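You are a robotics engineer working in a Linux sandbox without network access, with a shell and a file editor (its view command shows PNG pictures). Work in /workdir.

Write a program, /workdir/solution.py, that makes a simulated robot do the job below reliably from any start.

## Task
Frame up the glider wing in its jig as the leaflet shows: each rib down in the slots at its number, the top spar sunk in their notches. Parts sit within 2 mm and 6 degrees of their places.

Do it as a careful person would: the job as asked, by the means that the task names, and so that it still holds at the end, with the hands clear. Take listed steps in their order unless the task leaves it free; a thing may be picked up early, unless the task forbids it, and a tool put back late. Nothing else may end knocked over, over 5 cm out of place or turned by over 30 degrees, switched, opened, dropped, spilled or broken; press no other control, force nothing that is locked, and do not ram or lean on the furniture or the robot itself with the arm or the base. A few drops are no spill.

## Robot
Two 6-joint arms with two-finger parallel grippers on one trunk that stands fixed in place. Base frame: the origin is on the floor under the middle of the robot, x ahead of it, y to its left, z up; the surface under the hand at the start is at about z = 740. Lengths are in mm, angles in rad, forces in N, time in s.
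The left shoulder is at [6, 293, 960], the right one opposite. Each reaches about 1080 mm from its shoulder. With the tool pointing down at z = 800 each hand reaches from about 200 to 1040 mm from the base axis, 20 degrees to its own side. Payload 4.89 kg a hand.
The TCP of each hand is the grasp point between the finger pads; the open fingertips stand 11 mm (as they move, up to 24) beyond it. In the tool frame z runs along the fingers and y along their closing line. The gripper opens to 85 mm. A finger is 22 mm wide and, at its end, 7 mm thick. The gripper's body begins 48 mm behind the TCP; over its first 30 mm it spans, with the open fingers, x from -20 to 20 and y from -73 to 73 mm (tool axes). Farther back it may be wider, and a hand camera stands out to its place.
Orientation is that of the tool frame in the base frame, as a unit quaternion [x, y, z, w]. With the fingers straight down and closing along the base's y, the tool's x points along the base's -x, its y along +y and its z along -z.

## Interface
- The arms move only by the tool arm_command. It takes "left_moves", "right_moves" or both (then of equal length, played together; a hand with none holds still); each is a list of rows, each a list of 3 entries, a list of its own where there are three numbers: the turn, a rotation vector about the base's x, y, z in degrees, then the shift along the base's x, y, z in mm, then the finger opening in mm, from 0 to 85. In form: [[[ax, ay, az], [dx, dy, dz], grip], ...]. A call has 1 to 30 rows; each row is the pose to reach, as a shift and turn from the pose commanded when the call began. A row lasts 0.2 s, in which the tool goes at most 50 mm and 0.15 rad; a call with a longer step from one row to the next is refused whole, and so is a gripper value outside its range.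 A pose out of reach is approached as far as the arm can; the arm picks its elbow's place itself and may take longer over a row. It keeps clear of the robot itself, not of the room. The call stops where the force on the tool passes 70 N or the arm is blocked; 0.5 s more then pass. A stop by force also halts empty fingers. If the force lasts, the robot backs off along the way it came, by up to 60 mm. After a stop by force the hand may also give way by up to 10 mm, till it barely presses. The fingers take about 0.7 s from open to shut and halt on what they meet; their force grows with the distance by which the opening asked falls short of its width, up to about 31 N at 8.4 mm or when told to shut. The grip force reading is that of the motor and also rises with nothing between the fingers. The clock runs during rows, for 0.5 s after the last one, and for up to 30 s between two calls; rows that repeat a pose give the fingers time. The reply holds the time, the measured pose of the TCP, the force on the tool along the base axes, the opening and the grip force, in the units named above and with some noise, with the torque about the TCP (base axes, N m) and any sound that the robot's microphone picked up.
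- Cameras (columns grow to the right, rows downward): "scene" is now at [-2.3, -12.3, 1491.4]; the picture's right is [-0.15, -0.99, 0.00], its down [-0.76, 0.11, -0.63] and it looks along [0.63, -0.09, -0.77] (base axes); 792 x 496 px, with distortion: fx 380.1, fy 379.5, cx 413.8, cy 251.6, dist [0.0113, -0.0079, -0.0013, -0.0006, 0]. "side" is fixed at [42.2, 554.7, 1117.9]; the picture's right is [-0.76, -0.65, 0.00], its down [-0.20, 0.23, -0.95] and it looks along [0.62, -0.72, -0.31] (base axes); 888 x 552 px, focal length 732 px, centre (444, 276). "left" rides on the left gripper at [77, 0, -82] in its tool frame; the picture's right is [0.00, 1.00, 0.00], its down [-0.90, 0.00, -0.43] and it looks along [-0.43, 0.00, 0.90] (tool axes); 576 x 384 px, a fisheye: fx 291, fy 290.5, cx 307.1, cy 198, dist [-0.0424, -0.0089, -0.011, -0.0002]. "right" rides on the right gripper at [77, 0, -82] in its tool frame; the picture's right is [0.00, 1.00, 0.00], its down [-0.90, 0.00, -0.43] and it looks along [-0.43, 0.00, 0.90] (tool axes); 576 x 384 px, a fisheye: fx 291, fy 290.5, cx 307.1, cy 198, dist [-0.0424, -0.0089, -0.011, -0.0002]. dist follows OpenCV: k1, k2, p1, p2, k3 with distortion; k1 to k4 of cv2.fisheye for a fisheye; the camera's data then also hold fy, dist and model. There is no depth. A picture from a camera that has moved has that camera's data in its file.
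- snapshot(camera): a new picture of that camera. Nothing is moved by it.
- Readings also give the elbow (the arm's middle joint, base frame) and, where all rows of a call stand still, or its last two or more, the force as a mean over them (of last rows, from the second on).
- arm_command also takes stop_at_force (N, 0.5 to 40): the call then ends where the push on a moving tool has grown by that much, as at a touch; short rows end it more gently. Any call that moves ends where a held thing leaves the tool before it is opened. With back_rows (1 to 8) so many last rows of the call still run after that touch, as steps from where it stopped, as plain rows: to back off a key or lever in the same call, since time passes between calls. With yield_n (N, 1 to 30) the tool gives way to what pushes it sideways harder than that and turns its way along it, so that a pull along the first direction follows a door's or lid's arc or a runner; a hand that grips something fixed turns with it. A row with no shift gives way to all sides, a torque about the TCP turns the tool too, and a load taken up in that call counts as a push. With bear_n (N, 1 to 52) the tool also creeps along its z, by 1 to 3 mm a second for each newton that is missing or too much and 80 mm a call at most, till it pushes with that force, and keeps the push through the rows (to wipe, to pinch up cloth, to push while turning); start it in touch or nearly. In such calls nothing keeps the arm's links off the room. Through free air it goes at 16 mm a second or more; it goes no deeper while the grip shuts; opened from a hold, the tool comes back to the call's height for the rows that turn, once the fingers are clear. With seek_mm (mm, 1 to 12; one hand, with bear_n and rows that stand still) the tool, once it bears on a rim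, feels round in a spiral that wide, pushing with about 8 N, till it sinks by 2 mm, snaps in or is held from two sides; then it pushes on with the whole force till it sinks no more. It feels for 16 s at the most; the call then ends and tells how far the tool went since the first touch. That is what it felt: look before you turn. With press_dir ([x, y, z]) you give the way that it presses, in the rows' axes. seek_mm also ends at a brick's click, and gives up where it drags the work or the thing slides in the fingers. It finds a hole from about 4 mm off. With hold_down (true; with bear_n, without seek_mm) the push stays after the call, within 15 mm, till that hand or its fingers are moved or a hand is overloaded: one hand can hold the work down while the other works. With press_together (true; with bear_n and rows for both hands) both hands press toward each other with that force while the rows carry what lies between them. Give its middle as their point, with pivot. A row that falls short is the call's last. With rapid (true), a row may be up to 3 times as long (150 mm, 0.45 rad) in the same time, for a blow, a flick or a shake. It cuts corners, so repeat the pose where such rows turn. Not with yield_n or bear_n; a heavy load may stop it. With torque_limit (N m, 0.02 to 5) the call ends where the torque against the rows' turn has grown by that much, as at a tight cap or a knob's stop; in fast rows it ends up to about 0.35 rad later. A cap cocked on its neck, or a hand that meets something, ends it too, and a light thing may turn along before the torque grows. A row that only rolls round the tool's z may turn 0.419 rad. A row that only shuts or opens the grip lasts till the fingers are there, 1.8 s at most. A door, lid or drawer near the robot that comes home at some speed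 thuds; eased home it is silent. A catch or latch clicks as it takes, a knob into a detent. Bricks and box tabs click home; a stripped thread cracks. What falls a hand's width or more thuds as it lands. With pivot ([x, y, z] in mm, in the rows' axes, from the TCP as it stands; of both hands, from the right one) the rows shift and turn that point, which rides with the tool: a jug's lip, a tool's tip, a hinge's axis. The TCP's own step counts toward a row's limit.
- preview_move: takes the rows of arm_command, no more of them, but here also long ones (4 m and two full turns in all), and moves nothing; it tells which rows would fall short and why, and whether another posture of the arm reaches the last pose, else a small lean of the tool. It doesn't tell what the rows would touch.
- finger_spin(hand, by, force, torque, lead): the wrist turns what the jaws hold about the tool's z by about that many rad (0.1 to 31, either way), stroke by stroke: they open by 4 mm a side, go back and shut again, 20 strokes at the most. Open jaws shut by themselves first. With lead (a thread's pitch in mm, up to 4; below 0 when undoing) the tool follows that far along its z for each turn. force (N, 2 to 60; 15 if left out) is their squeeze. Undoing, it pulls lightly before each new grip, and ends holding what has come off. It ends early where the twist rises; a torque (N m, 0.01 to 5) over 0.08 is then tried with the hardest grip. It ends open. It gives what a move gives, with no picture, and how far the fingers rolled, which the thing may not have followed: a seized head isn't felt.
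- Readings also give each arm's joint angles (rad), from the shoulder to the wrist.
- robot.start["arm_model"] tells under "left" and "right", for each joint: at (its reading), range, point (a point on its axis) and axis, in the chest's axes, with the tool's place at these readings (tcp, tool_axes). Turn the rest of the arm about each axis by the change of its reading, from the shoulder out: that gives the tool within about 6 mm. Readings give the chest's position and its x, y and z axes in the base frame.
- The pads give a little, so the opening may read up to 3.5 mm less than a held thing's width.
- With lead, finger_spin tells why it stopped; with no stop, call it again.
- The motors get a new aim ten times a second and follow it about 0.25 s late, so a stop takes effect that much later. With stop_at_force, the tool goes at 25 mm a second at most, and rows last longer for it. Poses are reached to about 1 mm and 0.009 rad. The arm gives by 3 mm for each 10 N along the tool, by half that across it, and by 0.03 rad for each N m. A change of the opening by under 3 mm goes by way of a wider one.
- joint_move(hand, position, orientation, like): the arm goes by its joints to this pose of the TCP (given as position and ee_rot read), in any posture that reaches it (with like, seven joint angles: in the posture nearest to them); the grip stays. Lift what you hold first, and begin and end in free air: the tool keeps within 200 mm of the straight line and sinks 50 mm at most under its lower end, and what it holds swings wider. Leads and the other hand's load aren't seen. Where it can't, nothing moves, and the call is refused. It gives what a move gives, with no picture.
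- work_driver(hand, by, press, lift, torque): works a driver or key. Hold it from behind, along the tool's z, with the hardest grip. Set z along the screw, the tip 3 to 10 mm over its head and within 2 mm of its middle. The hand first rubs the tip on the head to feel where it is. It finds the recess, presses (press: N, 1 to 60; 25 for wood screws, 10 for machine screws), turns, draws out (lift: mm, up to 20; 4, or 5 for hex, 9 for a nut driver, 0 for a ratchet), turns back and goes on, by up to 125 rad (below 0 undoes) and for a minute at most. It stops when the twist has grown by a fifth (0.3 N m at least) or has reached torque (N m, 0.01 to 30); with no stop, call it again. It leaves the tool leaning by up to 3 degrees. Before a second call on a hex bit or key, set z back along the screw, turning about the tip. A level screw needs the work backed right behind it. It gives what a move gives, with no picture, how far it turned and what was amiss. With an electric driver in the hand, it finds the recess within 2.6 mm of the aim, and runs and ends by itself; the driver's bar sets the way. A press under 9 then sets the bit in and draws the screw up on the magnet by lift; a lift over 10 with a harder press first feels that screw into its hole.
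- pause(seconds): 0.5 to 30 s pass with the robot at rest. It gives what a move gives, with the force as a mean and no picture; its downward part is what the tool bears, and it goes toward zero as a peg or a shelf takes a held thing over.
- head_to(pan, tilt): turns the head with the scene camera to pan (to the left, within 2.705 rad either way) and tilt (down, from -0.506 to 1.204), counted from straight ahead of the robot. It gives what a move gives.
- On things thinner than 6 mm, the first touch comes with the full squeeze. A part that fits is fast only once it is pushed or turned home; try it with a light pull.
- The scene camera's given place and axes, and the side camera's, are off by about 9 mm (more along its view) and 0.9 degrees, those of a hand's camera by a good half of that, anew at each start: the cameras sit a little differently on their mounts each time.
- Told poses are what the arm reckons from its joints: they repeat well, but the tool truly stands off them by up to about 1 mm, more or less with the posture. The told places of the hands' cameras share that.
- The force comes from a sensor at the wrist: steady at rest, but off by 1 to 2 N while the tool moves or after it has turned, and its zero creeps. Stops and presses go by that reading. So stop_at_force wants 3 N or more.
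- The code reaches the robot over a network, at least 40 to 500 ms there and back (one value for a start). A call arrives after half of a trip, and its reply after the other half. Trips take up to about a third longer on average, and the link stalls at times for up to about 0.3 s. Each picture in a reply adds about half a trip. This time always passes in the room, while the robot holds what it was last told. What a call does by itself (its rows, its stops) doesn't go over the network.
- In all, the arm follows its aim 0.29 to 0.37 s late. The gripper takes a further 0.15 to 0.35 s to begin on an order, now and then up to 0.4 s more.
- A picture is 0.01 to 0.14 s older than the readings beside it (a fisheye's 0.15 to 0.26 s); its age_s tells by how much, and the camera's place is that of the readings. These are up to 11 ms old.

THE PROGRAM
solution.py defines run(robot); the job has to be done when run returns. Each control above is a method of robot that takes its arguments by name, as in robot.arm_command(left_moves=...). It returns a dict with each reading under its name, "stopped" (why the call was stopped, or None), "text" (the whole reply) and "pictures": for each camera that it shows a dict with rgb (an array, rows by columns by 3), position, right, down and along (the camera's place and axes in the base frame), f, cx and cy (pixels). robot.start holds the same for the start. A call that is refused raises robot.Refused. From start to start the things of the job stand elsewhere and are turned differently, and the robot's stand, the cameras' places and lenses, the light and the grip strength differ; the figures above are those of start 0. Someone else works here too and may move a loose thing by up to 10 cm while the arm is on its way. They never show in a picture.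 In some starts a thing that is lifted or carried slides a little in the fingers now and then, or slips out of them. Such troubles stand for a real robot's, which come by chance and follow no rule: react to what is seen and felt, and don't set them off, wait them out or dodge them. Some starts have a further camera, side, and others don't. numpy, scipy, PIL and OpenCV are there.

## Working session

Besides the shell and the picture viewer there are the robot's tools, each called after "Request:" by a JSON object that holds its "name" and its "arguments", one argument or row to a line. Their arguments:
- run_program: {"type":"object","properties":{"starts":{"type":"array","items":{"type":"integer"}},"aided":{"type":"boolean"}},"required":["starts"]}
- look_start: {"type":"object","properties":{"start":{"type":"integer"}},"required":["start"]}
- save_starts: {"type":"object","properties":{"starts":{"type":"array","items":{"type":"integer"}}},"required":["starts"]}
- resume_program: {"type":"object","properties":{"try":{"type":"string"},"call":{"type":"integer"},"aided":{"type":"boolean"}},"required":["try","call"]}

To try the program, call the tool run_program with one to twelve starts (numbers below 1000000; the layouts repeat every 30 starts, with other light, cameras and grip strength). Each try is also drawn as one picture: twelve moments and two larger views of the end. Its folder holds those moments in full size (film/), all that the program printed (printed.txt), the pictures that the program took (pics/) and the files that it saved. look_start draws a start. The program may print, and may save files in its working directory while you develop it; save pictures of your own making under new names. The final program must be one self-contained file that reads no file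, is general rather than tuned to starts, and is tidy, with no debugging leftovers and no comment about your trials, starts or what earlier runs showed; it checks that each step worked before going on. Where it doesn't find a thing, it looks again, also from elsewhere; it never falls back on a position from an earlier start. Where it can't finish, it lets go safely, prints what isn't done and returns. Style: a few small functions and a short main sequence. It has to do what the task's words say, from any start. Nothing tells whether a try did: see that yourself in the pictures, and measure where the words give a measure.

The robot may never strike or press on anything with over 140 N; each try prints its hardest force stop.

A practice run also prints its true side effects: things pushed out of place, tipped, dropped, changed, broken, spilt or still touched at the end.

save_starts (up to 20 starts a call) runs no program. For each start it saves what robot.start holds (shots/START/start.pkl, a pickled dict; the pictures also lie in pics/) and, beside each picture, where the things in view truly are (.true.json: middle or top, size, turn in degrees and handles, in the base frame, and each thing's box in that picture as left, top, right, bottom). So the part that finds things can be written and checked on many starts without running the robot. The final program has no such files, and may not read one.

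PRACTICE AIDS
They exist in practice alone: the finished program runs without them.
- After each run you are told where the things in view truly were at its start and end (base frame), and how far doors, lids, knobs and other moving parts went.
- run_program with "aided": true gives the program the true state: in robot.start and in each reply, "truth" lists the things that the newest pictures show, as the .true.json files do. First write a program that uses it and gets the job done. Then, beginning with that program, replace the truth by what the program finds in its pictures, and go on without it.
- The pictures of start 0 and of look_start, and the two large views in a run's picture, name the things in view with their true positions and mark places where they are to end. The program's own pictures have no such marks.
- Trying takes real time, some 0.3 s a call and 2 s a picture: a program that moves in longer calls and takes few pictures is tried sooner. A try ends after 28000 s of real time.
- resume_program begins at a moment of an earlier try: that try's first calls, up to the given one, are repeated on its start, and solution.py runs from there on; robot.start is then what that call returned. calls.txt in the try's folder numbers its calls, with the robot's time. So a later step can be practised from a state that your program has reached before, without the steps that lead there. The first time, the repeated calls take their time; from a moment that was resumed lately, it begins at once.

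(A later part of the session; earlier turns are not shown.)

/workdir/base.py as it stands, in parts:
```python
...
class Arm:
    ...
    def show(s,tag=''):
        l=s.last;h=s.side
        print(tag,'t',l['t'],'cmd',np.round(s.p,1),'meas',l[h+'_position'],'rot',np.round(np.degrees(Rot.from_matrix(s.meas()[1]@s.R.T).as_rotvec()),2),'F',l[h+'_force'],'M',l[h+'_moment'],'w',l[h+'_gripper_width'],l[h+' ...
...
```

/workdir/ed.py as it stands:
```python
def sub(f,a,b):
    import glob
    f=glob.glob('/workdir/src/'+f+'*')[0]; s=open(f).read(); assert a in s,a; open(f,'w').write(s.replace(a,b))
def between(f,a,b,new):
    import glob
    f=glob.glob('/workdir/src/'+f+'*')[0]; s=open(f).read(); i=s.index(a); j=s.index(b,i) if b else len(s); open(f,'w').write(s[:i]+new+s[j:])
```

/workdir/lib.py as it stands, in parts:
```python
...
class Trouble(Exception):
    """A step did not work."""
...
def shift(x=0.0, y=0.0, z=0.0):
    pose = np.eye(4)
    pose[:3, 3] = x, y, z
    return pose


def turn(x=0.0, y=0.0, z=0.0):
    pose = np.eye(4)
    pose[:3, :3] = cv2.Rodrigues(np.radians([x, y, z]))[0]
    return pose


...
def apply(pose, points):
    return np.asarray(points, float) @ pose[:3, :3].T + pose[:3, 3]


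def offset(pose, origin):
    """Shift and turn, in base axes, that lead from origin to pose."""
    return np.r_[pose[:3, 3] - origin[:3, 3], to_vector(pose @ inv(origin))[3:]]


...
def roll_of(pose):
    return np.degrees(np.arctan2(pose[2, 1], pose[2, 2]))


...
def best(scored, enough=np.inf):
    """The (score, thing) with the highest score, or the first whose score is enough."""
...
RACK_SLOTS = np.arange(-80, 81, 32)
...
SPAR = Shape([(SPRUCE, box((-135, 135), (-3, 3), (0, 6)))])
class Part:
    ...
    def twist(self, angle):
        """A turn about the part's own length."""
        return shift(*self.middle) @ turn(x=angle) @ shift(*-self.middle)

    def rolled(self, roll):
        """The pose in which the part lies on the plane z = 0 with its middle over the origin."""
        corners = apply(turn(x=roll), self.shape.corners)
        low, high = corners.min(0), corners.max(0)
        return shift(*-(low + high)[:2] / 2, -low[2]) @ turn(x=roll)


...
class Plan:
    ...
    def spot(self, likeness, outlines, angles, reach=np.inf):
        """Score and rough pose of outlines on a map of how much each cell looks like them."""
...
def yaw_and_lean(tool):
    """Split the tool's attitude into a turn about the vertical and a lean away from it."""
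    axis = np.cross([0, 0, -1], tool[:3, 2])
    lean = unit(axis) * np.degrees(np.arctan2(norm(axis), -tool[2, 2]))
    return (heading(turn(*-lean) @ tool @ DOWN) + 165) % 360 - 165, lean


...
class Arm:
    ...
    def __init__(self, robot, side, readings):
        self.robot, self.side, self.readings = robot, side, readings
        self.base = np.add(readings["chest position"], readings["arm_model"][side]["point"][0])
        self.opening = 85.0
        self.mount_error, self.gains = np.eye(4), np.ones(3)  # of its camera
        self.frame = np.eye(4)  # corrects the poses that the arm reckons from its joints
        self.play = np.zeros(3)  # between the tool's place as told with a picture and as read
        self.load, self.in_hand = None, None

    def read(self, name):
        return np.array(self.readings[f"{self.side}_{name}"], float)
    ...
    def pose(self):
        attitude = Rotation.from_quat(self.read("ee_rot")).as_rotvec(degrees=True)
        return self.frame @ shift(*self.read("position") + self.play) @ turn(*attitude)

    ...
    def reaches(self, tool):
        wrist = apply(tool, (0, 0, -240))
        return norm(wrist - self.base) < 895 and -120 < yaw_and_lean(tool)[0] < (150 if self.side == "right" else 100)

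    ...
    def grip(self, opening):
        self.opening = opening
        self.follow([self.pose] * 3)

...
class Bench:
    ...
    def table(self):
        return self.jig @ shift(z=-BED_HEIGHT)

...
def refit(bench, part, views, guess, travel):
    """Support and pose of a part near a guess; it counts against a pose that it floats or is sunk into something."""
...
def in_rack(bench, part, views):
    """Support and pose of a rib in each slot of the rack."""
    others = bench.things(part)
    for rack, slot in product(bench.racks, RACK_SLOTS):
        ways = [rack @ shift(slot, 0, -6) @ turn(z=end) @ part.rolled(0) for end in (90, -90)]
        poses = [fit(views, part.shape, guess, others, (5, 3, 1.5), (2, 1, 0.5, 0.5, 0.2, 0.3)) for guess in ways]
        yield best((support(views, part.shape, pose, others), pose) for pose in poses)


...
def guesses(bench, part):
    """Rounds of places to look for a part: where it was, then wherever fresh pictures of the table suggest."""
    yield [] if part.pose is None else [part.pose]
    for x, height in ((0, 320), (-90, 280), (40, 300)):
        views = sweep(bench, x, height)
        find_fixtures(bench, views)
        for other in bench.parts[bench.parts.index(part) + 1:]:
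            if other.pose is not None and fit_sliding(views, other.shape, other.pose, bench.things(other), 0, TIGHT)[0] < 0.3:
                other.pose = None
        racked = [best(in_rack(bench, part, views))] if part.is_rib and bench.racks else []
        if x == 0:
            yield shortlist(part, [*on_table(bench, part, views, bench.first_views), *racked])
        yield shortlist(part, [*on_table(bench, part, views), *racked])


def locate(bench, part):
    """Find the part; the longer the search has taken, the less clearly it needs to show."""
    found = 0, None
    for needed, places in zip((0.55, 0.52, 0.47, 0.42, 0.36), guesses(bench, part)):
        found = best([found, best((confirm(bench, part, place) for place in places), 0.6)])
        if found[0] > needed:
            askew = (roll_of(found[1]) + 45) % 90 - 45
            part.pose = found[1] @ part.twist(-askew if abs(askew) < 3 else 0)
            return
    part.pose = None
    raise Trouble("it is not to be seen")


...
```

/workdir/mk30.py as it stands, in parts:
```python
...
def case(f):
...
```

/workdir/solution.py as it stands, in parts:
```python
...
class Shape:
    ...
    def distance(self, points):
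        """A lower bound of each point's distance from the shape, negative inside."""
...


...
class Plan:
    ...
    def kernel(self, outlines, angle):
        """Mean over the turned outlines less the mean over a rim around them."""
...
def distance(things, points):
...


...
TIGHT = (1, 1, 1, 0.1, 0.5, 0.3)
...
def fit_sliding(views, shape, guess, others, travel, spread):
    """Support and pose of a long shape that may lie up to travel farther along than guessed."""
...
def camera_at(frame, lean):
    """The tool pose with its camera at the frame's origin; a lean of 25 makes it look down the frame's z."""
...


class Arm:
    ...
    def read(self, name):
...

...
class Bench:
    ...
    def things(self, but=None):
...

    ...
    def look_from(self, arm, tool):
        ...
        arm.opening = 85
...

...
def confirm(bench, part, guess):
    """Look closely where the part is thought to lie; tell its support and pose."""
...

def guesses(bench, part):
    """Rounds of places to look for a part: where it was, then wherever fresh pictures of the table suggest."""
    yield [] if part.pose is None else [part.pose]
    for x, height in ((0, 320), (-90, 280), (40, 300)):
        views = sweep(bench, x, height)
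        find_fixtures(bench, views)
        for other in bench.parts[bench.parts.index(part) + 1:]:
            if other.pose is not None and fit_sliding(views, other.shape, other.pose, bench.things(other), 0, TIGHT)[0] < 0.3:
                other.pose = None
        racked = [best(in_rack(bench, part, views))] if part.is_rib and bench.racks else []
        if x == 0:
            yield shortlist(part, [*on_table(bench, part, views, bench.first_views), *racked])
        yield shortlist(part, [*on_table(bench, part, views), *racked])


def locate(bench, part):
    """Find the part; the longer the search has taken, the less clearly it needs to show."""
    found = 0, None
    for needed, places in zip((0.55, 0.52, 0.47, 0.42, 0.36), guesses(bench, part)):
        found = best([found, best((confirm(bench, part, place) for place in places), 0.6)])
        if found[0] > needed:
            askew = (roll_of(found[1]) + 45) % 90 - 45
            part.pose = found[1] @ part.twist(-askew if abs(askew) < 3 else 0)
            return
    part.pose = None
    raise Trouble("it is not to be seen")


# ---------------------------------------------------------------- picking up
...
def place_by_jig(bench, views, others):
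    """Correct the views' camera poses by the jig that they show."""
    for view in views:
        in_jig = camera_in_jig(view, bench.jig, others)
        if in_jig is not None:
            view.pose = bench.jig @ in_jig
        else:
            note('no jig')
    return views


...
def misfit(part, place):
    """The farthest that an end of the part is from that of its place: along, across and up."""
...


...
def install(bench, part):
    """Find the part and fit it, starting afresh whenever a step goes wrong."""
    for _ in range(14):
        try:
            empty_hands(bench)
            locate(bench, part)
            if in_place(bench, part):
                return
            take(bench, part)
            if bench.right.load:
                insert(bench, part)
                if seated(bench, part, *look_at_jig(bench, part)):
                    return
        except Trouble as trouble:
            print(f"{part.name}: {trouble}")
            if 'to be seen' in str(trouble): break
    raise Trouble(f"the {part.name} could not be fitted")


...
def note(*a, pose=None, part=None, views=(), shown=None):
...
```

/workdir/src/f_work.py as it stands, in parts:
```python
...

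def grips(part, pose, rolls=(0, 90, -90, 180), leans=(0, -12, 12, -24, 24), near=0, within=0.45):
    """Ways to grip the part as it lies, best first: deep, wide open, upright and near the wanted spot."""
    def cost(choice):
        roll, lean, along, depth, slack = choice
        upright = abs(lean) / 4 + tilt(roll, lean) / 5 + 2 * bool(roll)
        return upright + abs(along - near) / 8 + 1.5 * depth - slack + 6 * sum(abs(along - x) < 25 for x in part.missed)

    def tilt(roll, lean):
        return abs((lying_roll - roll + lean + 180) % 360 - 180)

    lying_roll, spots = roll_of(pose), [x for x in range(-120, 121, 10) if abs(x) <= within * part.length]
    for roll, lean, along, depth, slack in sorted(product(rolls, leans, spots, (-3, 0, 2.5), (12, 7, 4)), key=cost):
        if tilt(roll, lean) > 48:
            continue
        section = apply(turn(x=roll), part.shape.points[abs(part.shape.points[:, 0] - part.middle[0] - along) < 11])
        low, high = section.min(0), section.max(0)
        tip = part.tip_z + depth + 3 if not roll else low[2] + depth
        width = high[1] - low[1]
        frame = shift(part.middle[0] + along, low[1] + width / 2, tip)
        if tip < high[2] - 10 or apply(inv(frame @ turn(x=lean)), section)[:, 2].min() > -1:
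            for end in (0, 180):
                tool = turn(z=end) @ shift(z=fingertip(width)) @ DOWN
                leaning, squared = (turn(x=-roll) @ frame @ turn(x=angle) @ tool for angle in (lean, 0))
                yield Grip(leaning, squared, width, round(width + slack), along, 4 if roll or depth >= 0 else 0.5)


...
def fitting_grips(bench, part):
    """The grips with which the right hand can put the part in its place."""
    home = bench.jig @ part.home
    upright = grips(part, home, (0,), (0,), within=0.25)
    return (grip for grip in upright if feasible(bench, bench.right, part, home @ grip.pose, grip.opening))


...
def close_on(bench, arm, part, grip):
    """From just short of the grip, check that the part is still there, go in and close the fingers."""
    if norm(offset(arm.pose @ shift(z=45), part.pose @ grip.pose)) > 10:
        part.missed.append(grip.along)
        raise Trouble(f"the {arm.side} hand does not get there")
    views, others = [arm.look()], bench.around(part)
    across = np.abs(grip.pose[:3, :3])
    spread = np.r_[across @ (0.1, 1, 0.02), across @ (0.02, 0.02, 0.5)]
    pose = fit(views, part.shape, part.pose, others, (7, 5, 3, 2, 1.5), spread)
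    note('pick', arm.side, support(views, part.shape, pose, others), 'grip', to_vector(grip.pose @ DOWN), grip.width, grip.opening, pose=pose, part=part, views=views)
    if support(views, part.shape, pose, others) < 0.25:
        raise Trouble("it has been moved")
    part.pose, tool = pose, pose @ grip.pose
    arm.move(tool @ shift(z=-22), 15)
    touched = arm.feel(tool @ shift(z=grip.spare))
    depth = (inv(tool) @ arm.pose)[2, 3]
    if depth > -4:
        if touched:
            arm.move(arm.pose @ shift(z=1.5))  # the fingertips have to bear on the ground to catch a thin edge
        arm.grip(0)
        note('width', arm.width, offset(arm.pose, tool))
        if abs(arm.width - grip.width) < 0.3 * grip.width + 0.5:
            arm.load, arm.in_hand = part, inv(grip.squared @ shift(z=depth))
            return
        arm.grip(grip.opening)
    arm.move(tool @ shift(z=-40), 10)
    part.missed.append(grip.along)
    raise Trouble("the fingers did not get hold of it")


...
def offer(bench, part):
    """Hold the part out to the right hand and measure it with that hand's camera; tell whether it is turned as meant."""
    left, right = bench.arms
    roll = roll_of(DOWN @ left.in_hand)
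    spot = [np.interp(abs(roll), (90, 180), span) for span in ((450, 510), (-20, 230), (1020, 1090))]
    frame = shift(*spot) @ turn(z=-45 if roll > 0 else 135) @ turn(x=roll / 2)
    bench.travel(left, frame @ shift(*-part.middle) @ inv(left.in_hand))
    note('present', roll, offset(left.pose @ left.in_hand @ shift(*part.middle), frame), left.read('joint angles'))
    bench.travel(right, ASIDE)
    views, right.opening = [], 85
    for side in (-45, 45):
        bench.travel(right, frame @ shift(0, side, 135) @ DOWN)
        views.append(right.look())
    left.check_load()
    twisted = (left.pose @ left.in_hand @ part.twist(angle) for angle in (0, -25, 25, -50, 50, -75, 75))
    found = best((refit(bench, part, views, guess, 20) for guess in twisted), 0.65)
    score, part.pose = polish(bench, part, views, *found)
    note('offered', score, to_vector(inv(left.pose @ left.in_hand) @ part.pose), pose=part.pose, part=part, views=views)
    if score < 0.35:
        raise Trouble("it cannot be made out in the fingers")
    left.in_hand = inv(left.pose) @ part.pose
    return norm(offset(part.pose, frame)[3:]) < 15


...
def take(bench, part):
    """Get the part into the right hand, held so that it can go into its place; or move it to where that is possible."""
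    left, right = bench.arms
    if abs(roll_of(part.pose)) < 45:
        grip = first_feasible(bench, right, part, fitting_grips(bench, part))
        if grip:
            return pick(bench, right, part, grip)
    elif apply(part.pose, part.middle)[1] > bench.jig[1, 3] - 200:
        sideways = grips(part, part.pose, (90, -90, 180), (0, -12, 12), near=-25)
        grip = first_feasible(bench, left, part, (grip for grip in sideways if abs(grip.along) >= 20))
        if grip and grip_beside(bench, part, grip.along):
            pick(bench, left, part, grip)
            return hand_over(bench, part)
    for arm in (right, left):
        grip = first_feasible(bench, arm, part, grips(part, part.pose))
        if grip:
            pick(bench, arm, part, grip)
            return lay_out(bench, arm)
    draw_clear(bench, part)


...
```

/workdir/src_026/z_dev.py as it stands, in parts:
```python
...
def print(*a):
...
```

```bash
cd /workdir && python3 - <<'E'
from ed import *
sub('f_','''def grips(part, pose, rolls=(0, 90, -90, 180), leans=(0, -12, 12, -24, 24), near=0, within=0.45):
    """Ways to grip the part as it lies, best first: deep, wide open, upright and near the wanted spot."""
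''','''def grips(part, pose, rolls=(0, 90, -90, 180), dodge=24, near=0, within=0.45):
    """Ways to grip the part as it lies, best first: deep, wide open, upright and near the wanted spot.

    The fingers may lean against the part's sides: toward the vertical, or away from it by up to dodge.
    """
''')
sub('f_','''    for roll, lean, along, depth, slack in sorted(product(rolls, leans, spots, (-3, 0, 2.5), (12, 7, 4)), key=cost):
        if tilt(roll, lean) > 48:
''','''    choices = product(rolls, range(-36, 37, 12), spots, (-3, 0, 2.5), (12, 7, 4))
    for roll, lean, along, depth, slack in sorted(choices, key=cost):
        if tilt(roll, lean) > min(48, tilt(roll, 0) + dodge + 1) or tilt(roll, 0) > 72:
''')
sub('f_','grips(part, home, (0,), (0,), within=0.25)','grips(part, home, (0,), dodge=0, within=0.25)')
sub('f_','(90, -90, 180), (0, -12, 12), near=-25)','(90, -90, 180), dodge=12, near=-25)')
sub('e_','''            askew = (roll_of(found[1]) + 45) % 90 - 45
            part.pose = found[1] @ part.twist(-askew if abs(askew) < 3 else 0)
''','''            part.pose = found[1]
''')
sub('f_','''    left, right = bench.arms
    if abs(roll_of(part.pose)) < 45:
''','''    left, right = bench.arms
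    askew = (roll_of(part.pose) + 45) % 90 - 45
    if abs(askew) < 3 or part.shape is SPAR:  # the fingers square it as they close
        part.pose = part.pose @ part.twist(-askew)
    if abs(roll_of(part.pose)) < 45:
''')
sub('f_','''        part.missed.append(grip.along)
        raise Trouble(f"the {arm.side} hand does not get there")''','''        arm.unreached.append(part.pose @ grip.pose)
        raise Trouble(f"the {arm.side} hand does not get there")''')
sub('d_','''        self.load, self.in_hand = None, None
''','''        self.load, self.in_hand = None, None
        self.unreached = []  # tool poses that it has fallen short of
''')
sub('d_','''        wrist = apply(tool, (0, 0, -240))
''','''        if any(norm(offset(tool, pose) / (100, 100, 100, 10, 10, 10)) < 1 for pose in self.unreached):
            return False
        wrist = apply(tool, (0, 0, -240))
''')
sub('e_','''        racked = [best(in_rack(bench, part, views))] if part.is_rib and bench.racks else []
''','''        slotted = [refit(bench, part, views, bench.jig @ part.home, 10), best(in_rack(bench, part, views))]
''')
sub('e_','*racked]','*slotted]')
sub('e_','for rack, slot in product(bench.racks, RACK_SLOTS):','for rack, slot in product(bench.racks if part.is_rib else [], RACK_SLOTS):')
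E
python3 -c "import off"; cat > v3.py <<'E'
from mk30 import *
b,_,c=case('c30/022_99_66.pkl')
for p in b.parts: p.pose=None
for part,rolls in ((b.parts[0],(0,-90,153,137,105,50,-45,-140,30,75)),(b.parts[2],(0,-166,90,22,-22,170,-145)),(b.parts[3],(90,-90,45,-45,120,-135,180))):
  for roll in rolls:
    out=[]
    for h,y in ((-90,-40),(90,-40),(20,-330)):
        part.pose=b.table@shift(-200 if h==20 else -115,y)@turn(z=h)@part.rolled(roll); r=[]; t=time.time()
        lib.pick=lambda b,arm,p,g: r.append(arm.side+' tilt%.0f'%norm(yaw_and_lean(p.pose@g.pose)[1])); lib.hand_over=lambda *a: r.append('hand'); lib.lay_out=lambda *a: r.append('lay'); lib.draw_clear=lambda *a: r.append('DRAG')
        take(b,part); out.append(' '.join(r))
    print(part.name,roll,out)
  part.pose=None
E
OMP_NUM_THREADS=1 python3 v3.py
```

```text
leading edge 0 ['right tilt0', 'right tilt0', 'right tilt0']
leading edge -90 ['left tilt0 hand', 'left tilt0 hand', 'right tilt0 lay']
leading edge 153 ['left tilt3 hand', 'left tilt3 hand', 'right tilt3 lay']
leading edge 137 ['DRAG', 'DRAG', 'DRAG']
leading edge 105 ['left tilt3 hand', 'left tilt3 hand', 'right tilt3 lay']
leading edge 50 ['left tilt4 hand', 'left tilt4 hand', 'right tilt4 lay']
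leading edge -45 ['left tilt9 hand', 'left tilt9 hand', 'right tilt9 lay']
leading edge -140 ['left tilt4 hand', 'left tilt4 hand', 'right tilt4 lay']
leading edge 30 ['right tilt6 lay', 'right tilt6 lay', 'right tilt6 lay']
leading edge 75 ['left tilt3 hand', 'left tilt3 hand', 'right tilt3 lay']
trailing edge 0 ['right tilt0', 'right tilt0', 'right tilt0']
trailing edge -166 ['left tilt2 hand', 'left tilt2 hand', 'right tilt2 lay']
trailing edge 90 ['left tilt0 hand', 'left tilt0 hand', 'right tilt0 lay']
trailing edge 22 ['right tilt2 lay', 'right tilt2 lay', 'right tilt2 lay']
trailing edge -22 ['right tilt2 lay', 'right tilt2 lay', 'right tilt2 lay']
trailing edge 170 ['left tilt2 hand', 'left tilt2 hand', 'right tilt2 lay']
trailing edge -145 ['left tilt1 hand', 'left tilt1 hand', 'right tilt1 lay']
rib 1 90 ['left tilt0 hand', 'left tilt0 hand', 'right tilt0 lay']
rib 1 -90 ['left tilt0 hand', 'left tilt0 hand', 'right tilt0 lay']
rib 1 45 ['left tilt9 hand', 'left tilt9 hand', 'right tilt33 lay']
rib 1 -45 ['left tilt9 hand', 'left tilt9 hand', 'right tilt33 lay']
rib 1 120 ['left tilt6 hand', 'left tilt6 hand', 'right tilt6 lay']
rib 1 -135 ['left tilt21 hand', 'left tilt21 hand', 'right tilt21 lay']
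rib 1 180 ['left tilt0 hand', 'left tilt0 hand', 'right tilt0 lay']
```

```bash
cd /workdir && python3 - <<'E'
from ed import *
sub('f_','range(-36, 37, 12), spots','(-45, *range(-36, 37, 12), 45), spots')
E
python3 -c "import off"; sed -i 's/(0,-90,153,137,105,50,-45,-140,30,75)/(129,133,135,137,140,144,-135,45)/' v3.py; OMP_NUM_THREADS=1 python3 v3.py | head -8
cat > final.py <<'E'
import glob,re
s=''.join(open(f).read() for f in sorted(glob.glob('/workdir/src/[a-y]_*.py')))
s=s.replace("        else:\n            note('no jig')\n","")
s=re.sub(r"(?m)^ *note\(.*\n","",s)
s=re.sub(r"(?m)^ *if 'to be seen' in str.*\n","",s)
s=re.sub(r"\n{4,}","\n\n\n",s).rstrip()+"\n"
open('/workdir/solution.py','w').write(s)
for i,l in enumerate(s.split('\n')):
    if len(l)>120: print(i+1,len(l),l.strip())
print(len(s.split('\n')),'lines')
E
python3 final.py; python3 -m pyflakes solution.py 2>&1 | head
```

```text
leading edge 129 ['left tilt3 hand', 'left tilt3 hand', 'right tilt3 lay']
leading edge 133 ['left tilt2 hand', 'left tilt2 hand', 'right tilt2 lay']
leading edge 135 ['left tilt0 hand', 'left tilt0 hand', 'right tilt0 lay']
leading edge 137 ['left tilt2 hand', 'left tilt2 hand', 'right tilt2 lay']
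leading edge 140 ['left tilt4 hand', 'left tilt4 hand', 'right tilt4 lay']
leading edge 144 ['left tilt0 hand', 'left tilt0 hand', 'right tilt0 lay']
leading edge -135 ['left tilt9 hand', 'left tilt9 hand', 'right tilt9 lay']
leading edge 45 ['left tilt9 hand', 'left tilt9 hand', 'right tilt9 lay']
117 122 inner |= (self.distance(points + 0.1 * face + onward) < 0) & (self.distance(points + 0.1 * face - onward) > 0)
261 133 return [Part("leading edge", leading_edge_shape(), 13, shift(-37.5) @ spanwise, 7, -2.5, (0, -90, 153, 135, 105, 50, -45, -140)),
263 146 Part("trailing edge", trailing_edge_shape(), 19.7, shift(75.5) @ turn(z=-SWEEP) @ spanwise, 5, -4, (0, -166, 90, 22, -22, 170, -145)),
370 122 scores = cv2.filter2D(np.float32(likeness), -1, self.kernel(outlines, angle), borderType=cv2.BORDER_REPLICATE)
384 123 """The leaflet's foot, where the green of the mat or the yellow of the table gives way to the tint of its paper."""
394 123 """How many edges lie about each cell that earlier views from the same places lack, outside of the taken things."""
410 123 both, *each = (cv2.transform(square, np.float32([[1, 1, 1, 0]])) for square in (up * down, up ** 2, down ** 2))
981 121 return [bench.look_from(bench.right, camera_at(frame @ turn(x=roll) @ shift(-60, 0, 215), 12)) for roll in (-24, 24)]
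1020 126 if other.pose is not None and fit_sliding(views, other.shape, other.pose, bench.things(other), 0, TIGHT)[0] < 0.3:
1162 121 """Hold the part out to the right hand and measure it with that hand's camera; tell whether it is turned as meant."""
1371 121 return part.pose is not None and abs(roll_of(part.pose)) < 6 and (misfit(part, bench.jig @ part.home) < limits).all()
1443 lines
python3.13: No module named pyflakes
```

```bash
cd /workdir && python3 - <<'E'
from ed import *
sub('b_','''            inner |= (self.distance(points + 0.1 * face + onward) < 0) & (self.distance(points + 0.1 * face - onward) > 0)
''','''            above = points + 0.1 * face
            inner |= (self.distance(above + onward) < 0) & (self.distance(above - onward) > 0)
''')
sub('b_','spanwise, 7, -2.5, (0, -90,','spanwise, 7, -2.5,\n                 (0, -90,')
sub('b_','spanwise, 5, -4, (0, -166,','spanwise, 5, -4,\n                 (0, -166,')
sub('c_see','''            scores = cv2.filter2D(np.float32(likeness), -1, self.kernel(outlines, angle), borderType=cv2.BORDER_REPLICATE)
''','''            kernel = self.kernel(outlines, angle)
            scores = cv2.filter2D(np.float32(likeness), -1, kernel, borderType=cv2.BORDER_REPLICATE)
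''')
sub('c_see',"The leaflet's foot, where the green of the mat or the yellow of the table gives way to the tint of its paper.","The leaflet's foot, where the green mat or the yellow table gives way to the tint of its paper.")
sub('c_see',"How many edges lie about each cell that earlier views from the same places lack, outside of the taken things.","How many edges lie about each cell that earlier views from the same places lack; taken things aside.")
sub('c_see','''(cv2.transform(square, np.float32([[1, 1, 1, 0]])) for square in (up * down, up ** 2, down ** 2))''','''(cv2.transform(term, np.float32([[1, 1, 1, 0]])) for term in (up * down, up ** 2, down ** 2))''')
sub('e_','''    return [bench.look_from(bench.right, camera_at(frame @ turn(x=roll) @ shift(-60, 0, 215), 12)) for roll in (-24, 24)]
''','''    tools = [camera_at(frame @ turn(x=roll) @ shift(-60, 0, 215), 12) for roll in (-24, 24)]
    return [bench.look_from(bench.right, tool) for tool in tools]
''')
sub('e_','''        for other in bench.parts[bench.parts.index(part) + 1:]:
            if other.pose is not None and fit_sliding(views, other.shape, other.pose, bench.things(other), 0, TIGHT)[0] < 0.3:
                other.pose = None
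''','''        forget_moved(bench, bench.parts[bench.parts.index(part) + 1:], views)
''')
sub('e_','''def guesses(bench, part):''','''def forget_moved(bench, parts, views):
    """Forget the poses of those parts that the views no longer show there."""
    for part in parts:
        if part.pose is not None and fit_sliding(views, part.shape, part.pose, bench.things(part), 0, TIGHT)[0] < 0.3:
            part.pose = None


def guesses(bench, part):''')
sub('f_',"Hold the part out to the right hand and measure it with that hand's camera; tell whether it is turned as meant.","Hold the part out to the right hand, whose camera measures it; tell whether it is turned as meant.")
sub('f_','''    return part.pose is not None and abs(roll_of(part.pose)) < 6 and (misfit(part, bench.jig @ part.home) < limits).all()
''','''    upright = part.pose is not None and abs(roll_of(part.pose)) < 6
    return upright and (misfit(part, bench.jig @ part.home) < limits).all()
''')
between('e_','def locate(bench, part):',None,'''def locate(bench, part):
    """Tell whether the part is found; the longer the search has taken, the less clearly it needs to show."""
    found = 0, None
    for needed, places in zip((0.55, 0.52, 0.47, 0.42, 0.39, 0.36), guesses(bench, part)):
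        found = best([found, best((confirm(bench, part, place) for place in places), 0.6)])
        if found[0] > needed:
            part.pose = found[1]
            return True
    part.pose = None
    return False


''')
sub('e_','((0, 320), (-90, 280), (40, 300)):','((0, 320), (-90, 280), (40, 300), (-180, 260)):')
sub('f_','''            locate(bench, part)
            if in_place''','''            if not locate(bench, part):
                print(f"{part.name}: it is not to be seen")
                break
            if in_place''')
sub('f_',"            if 'to be seen' in str(trouble): break\n","")
E
python3 final.py; python3 -c "import solution"; grep -n "note\b" solution.py; cp -r src src_035
```

```text
1456 lines
```

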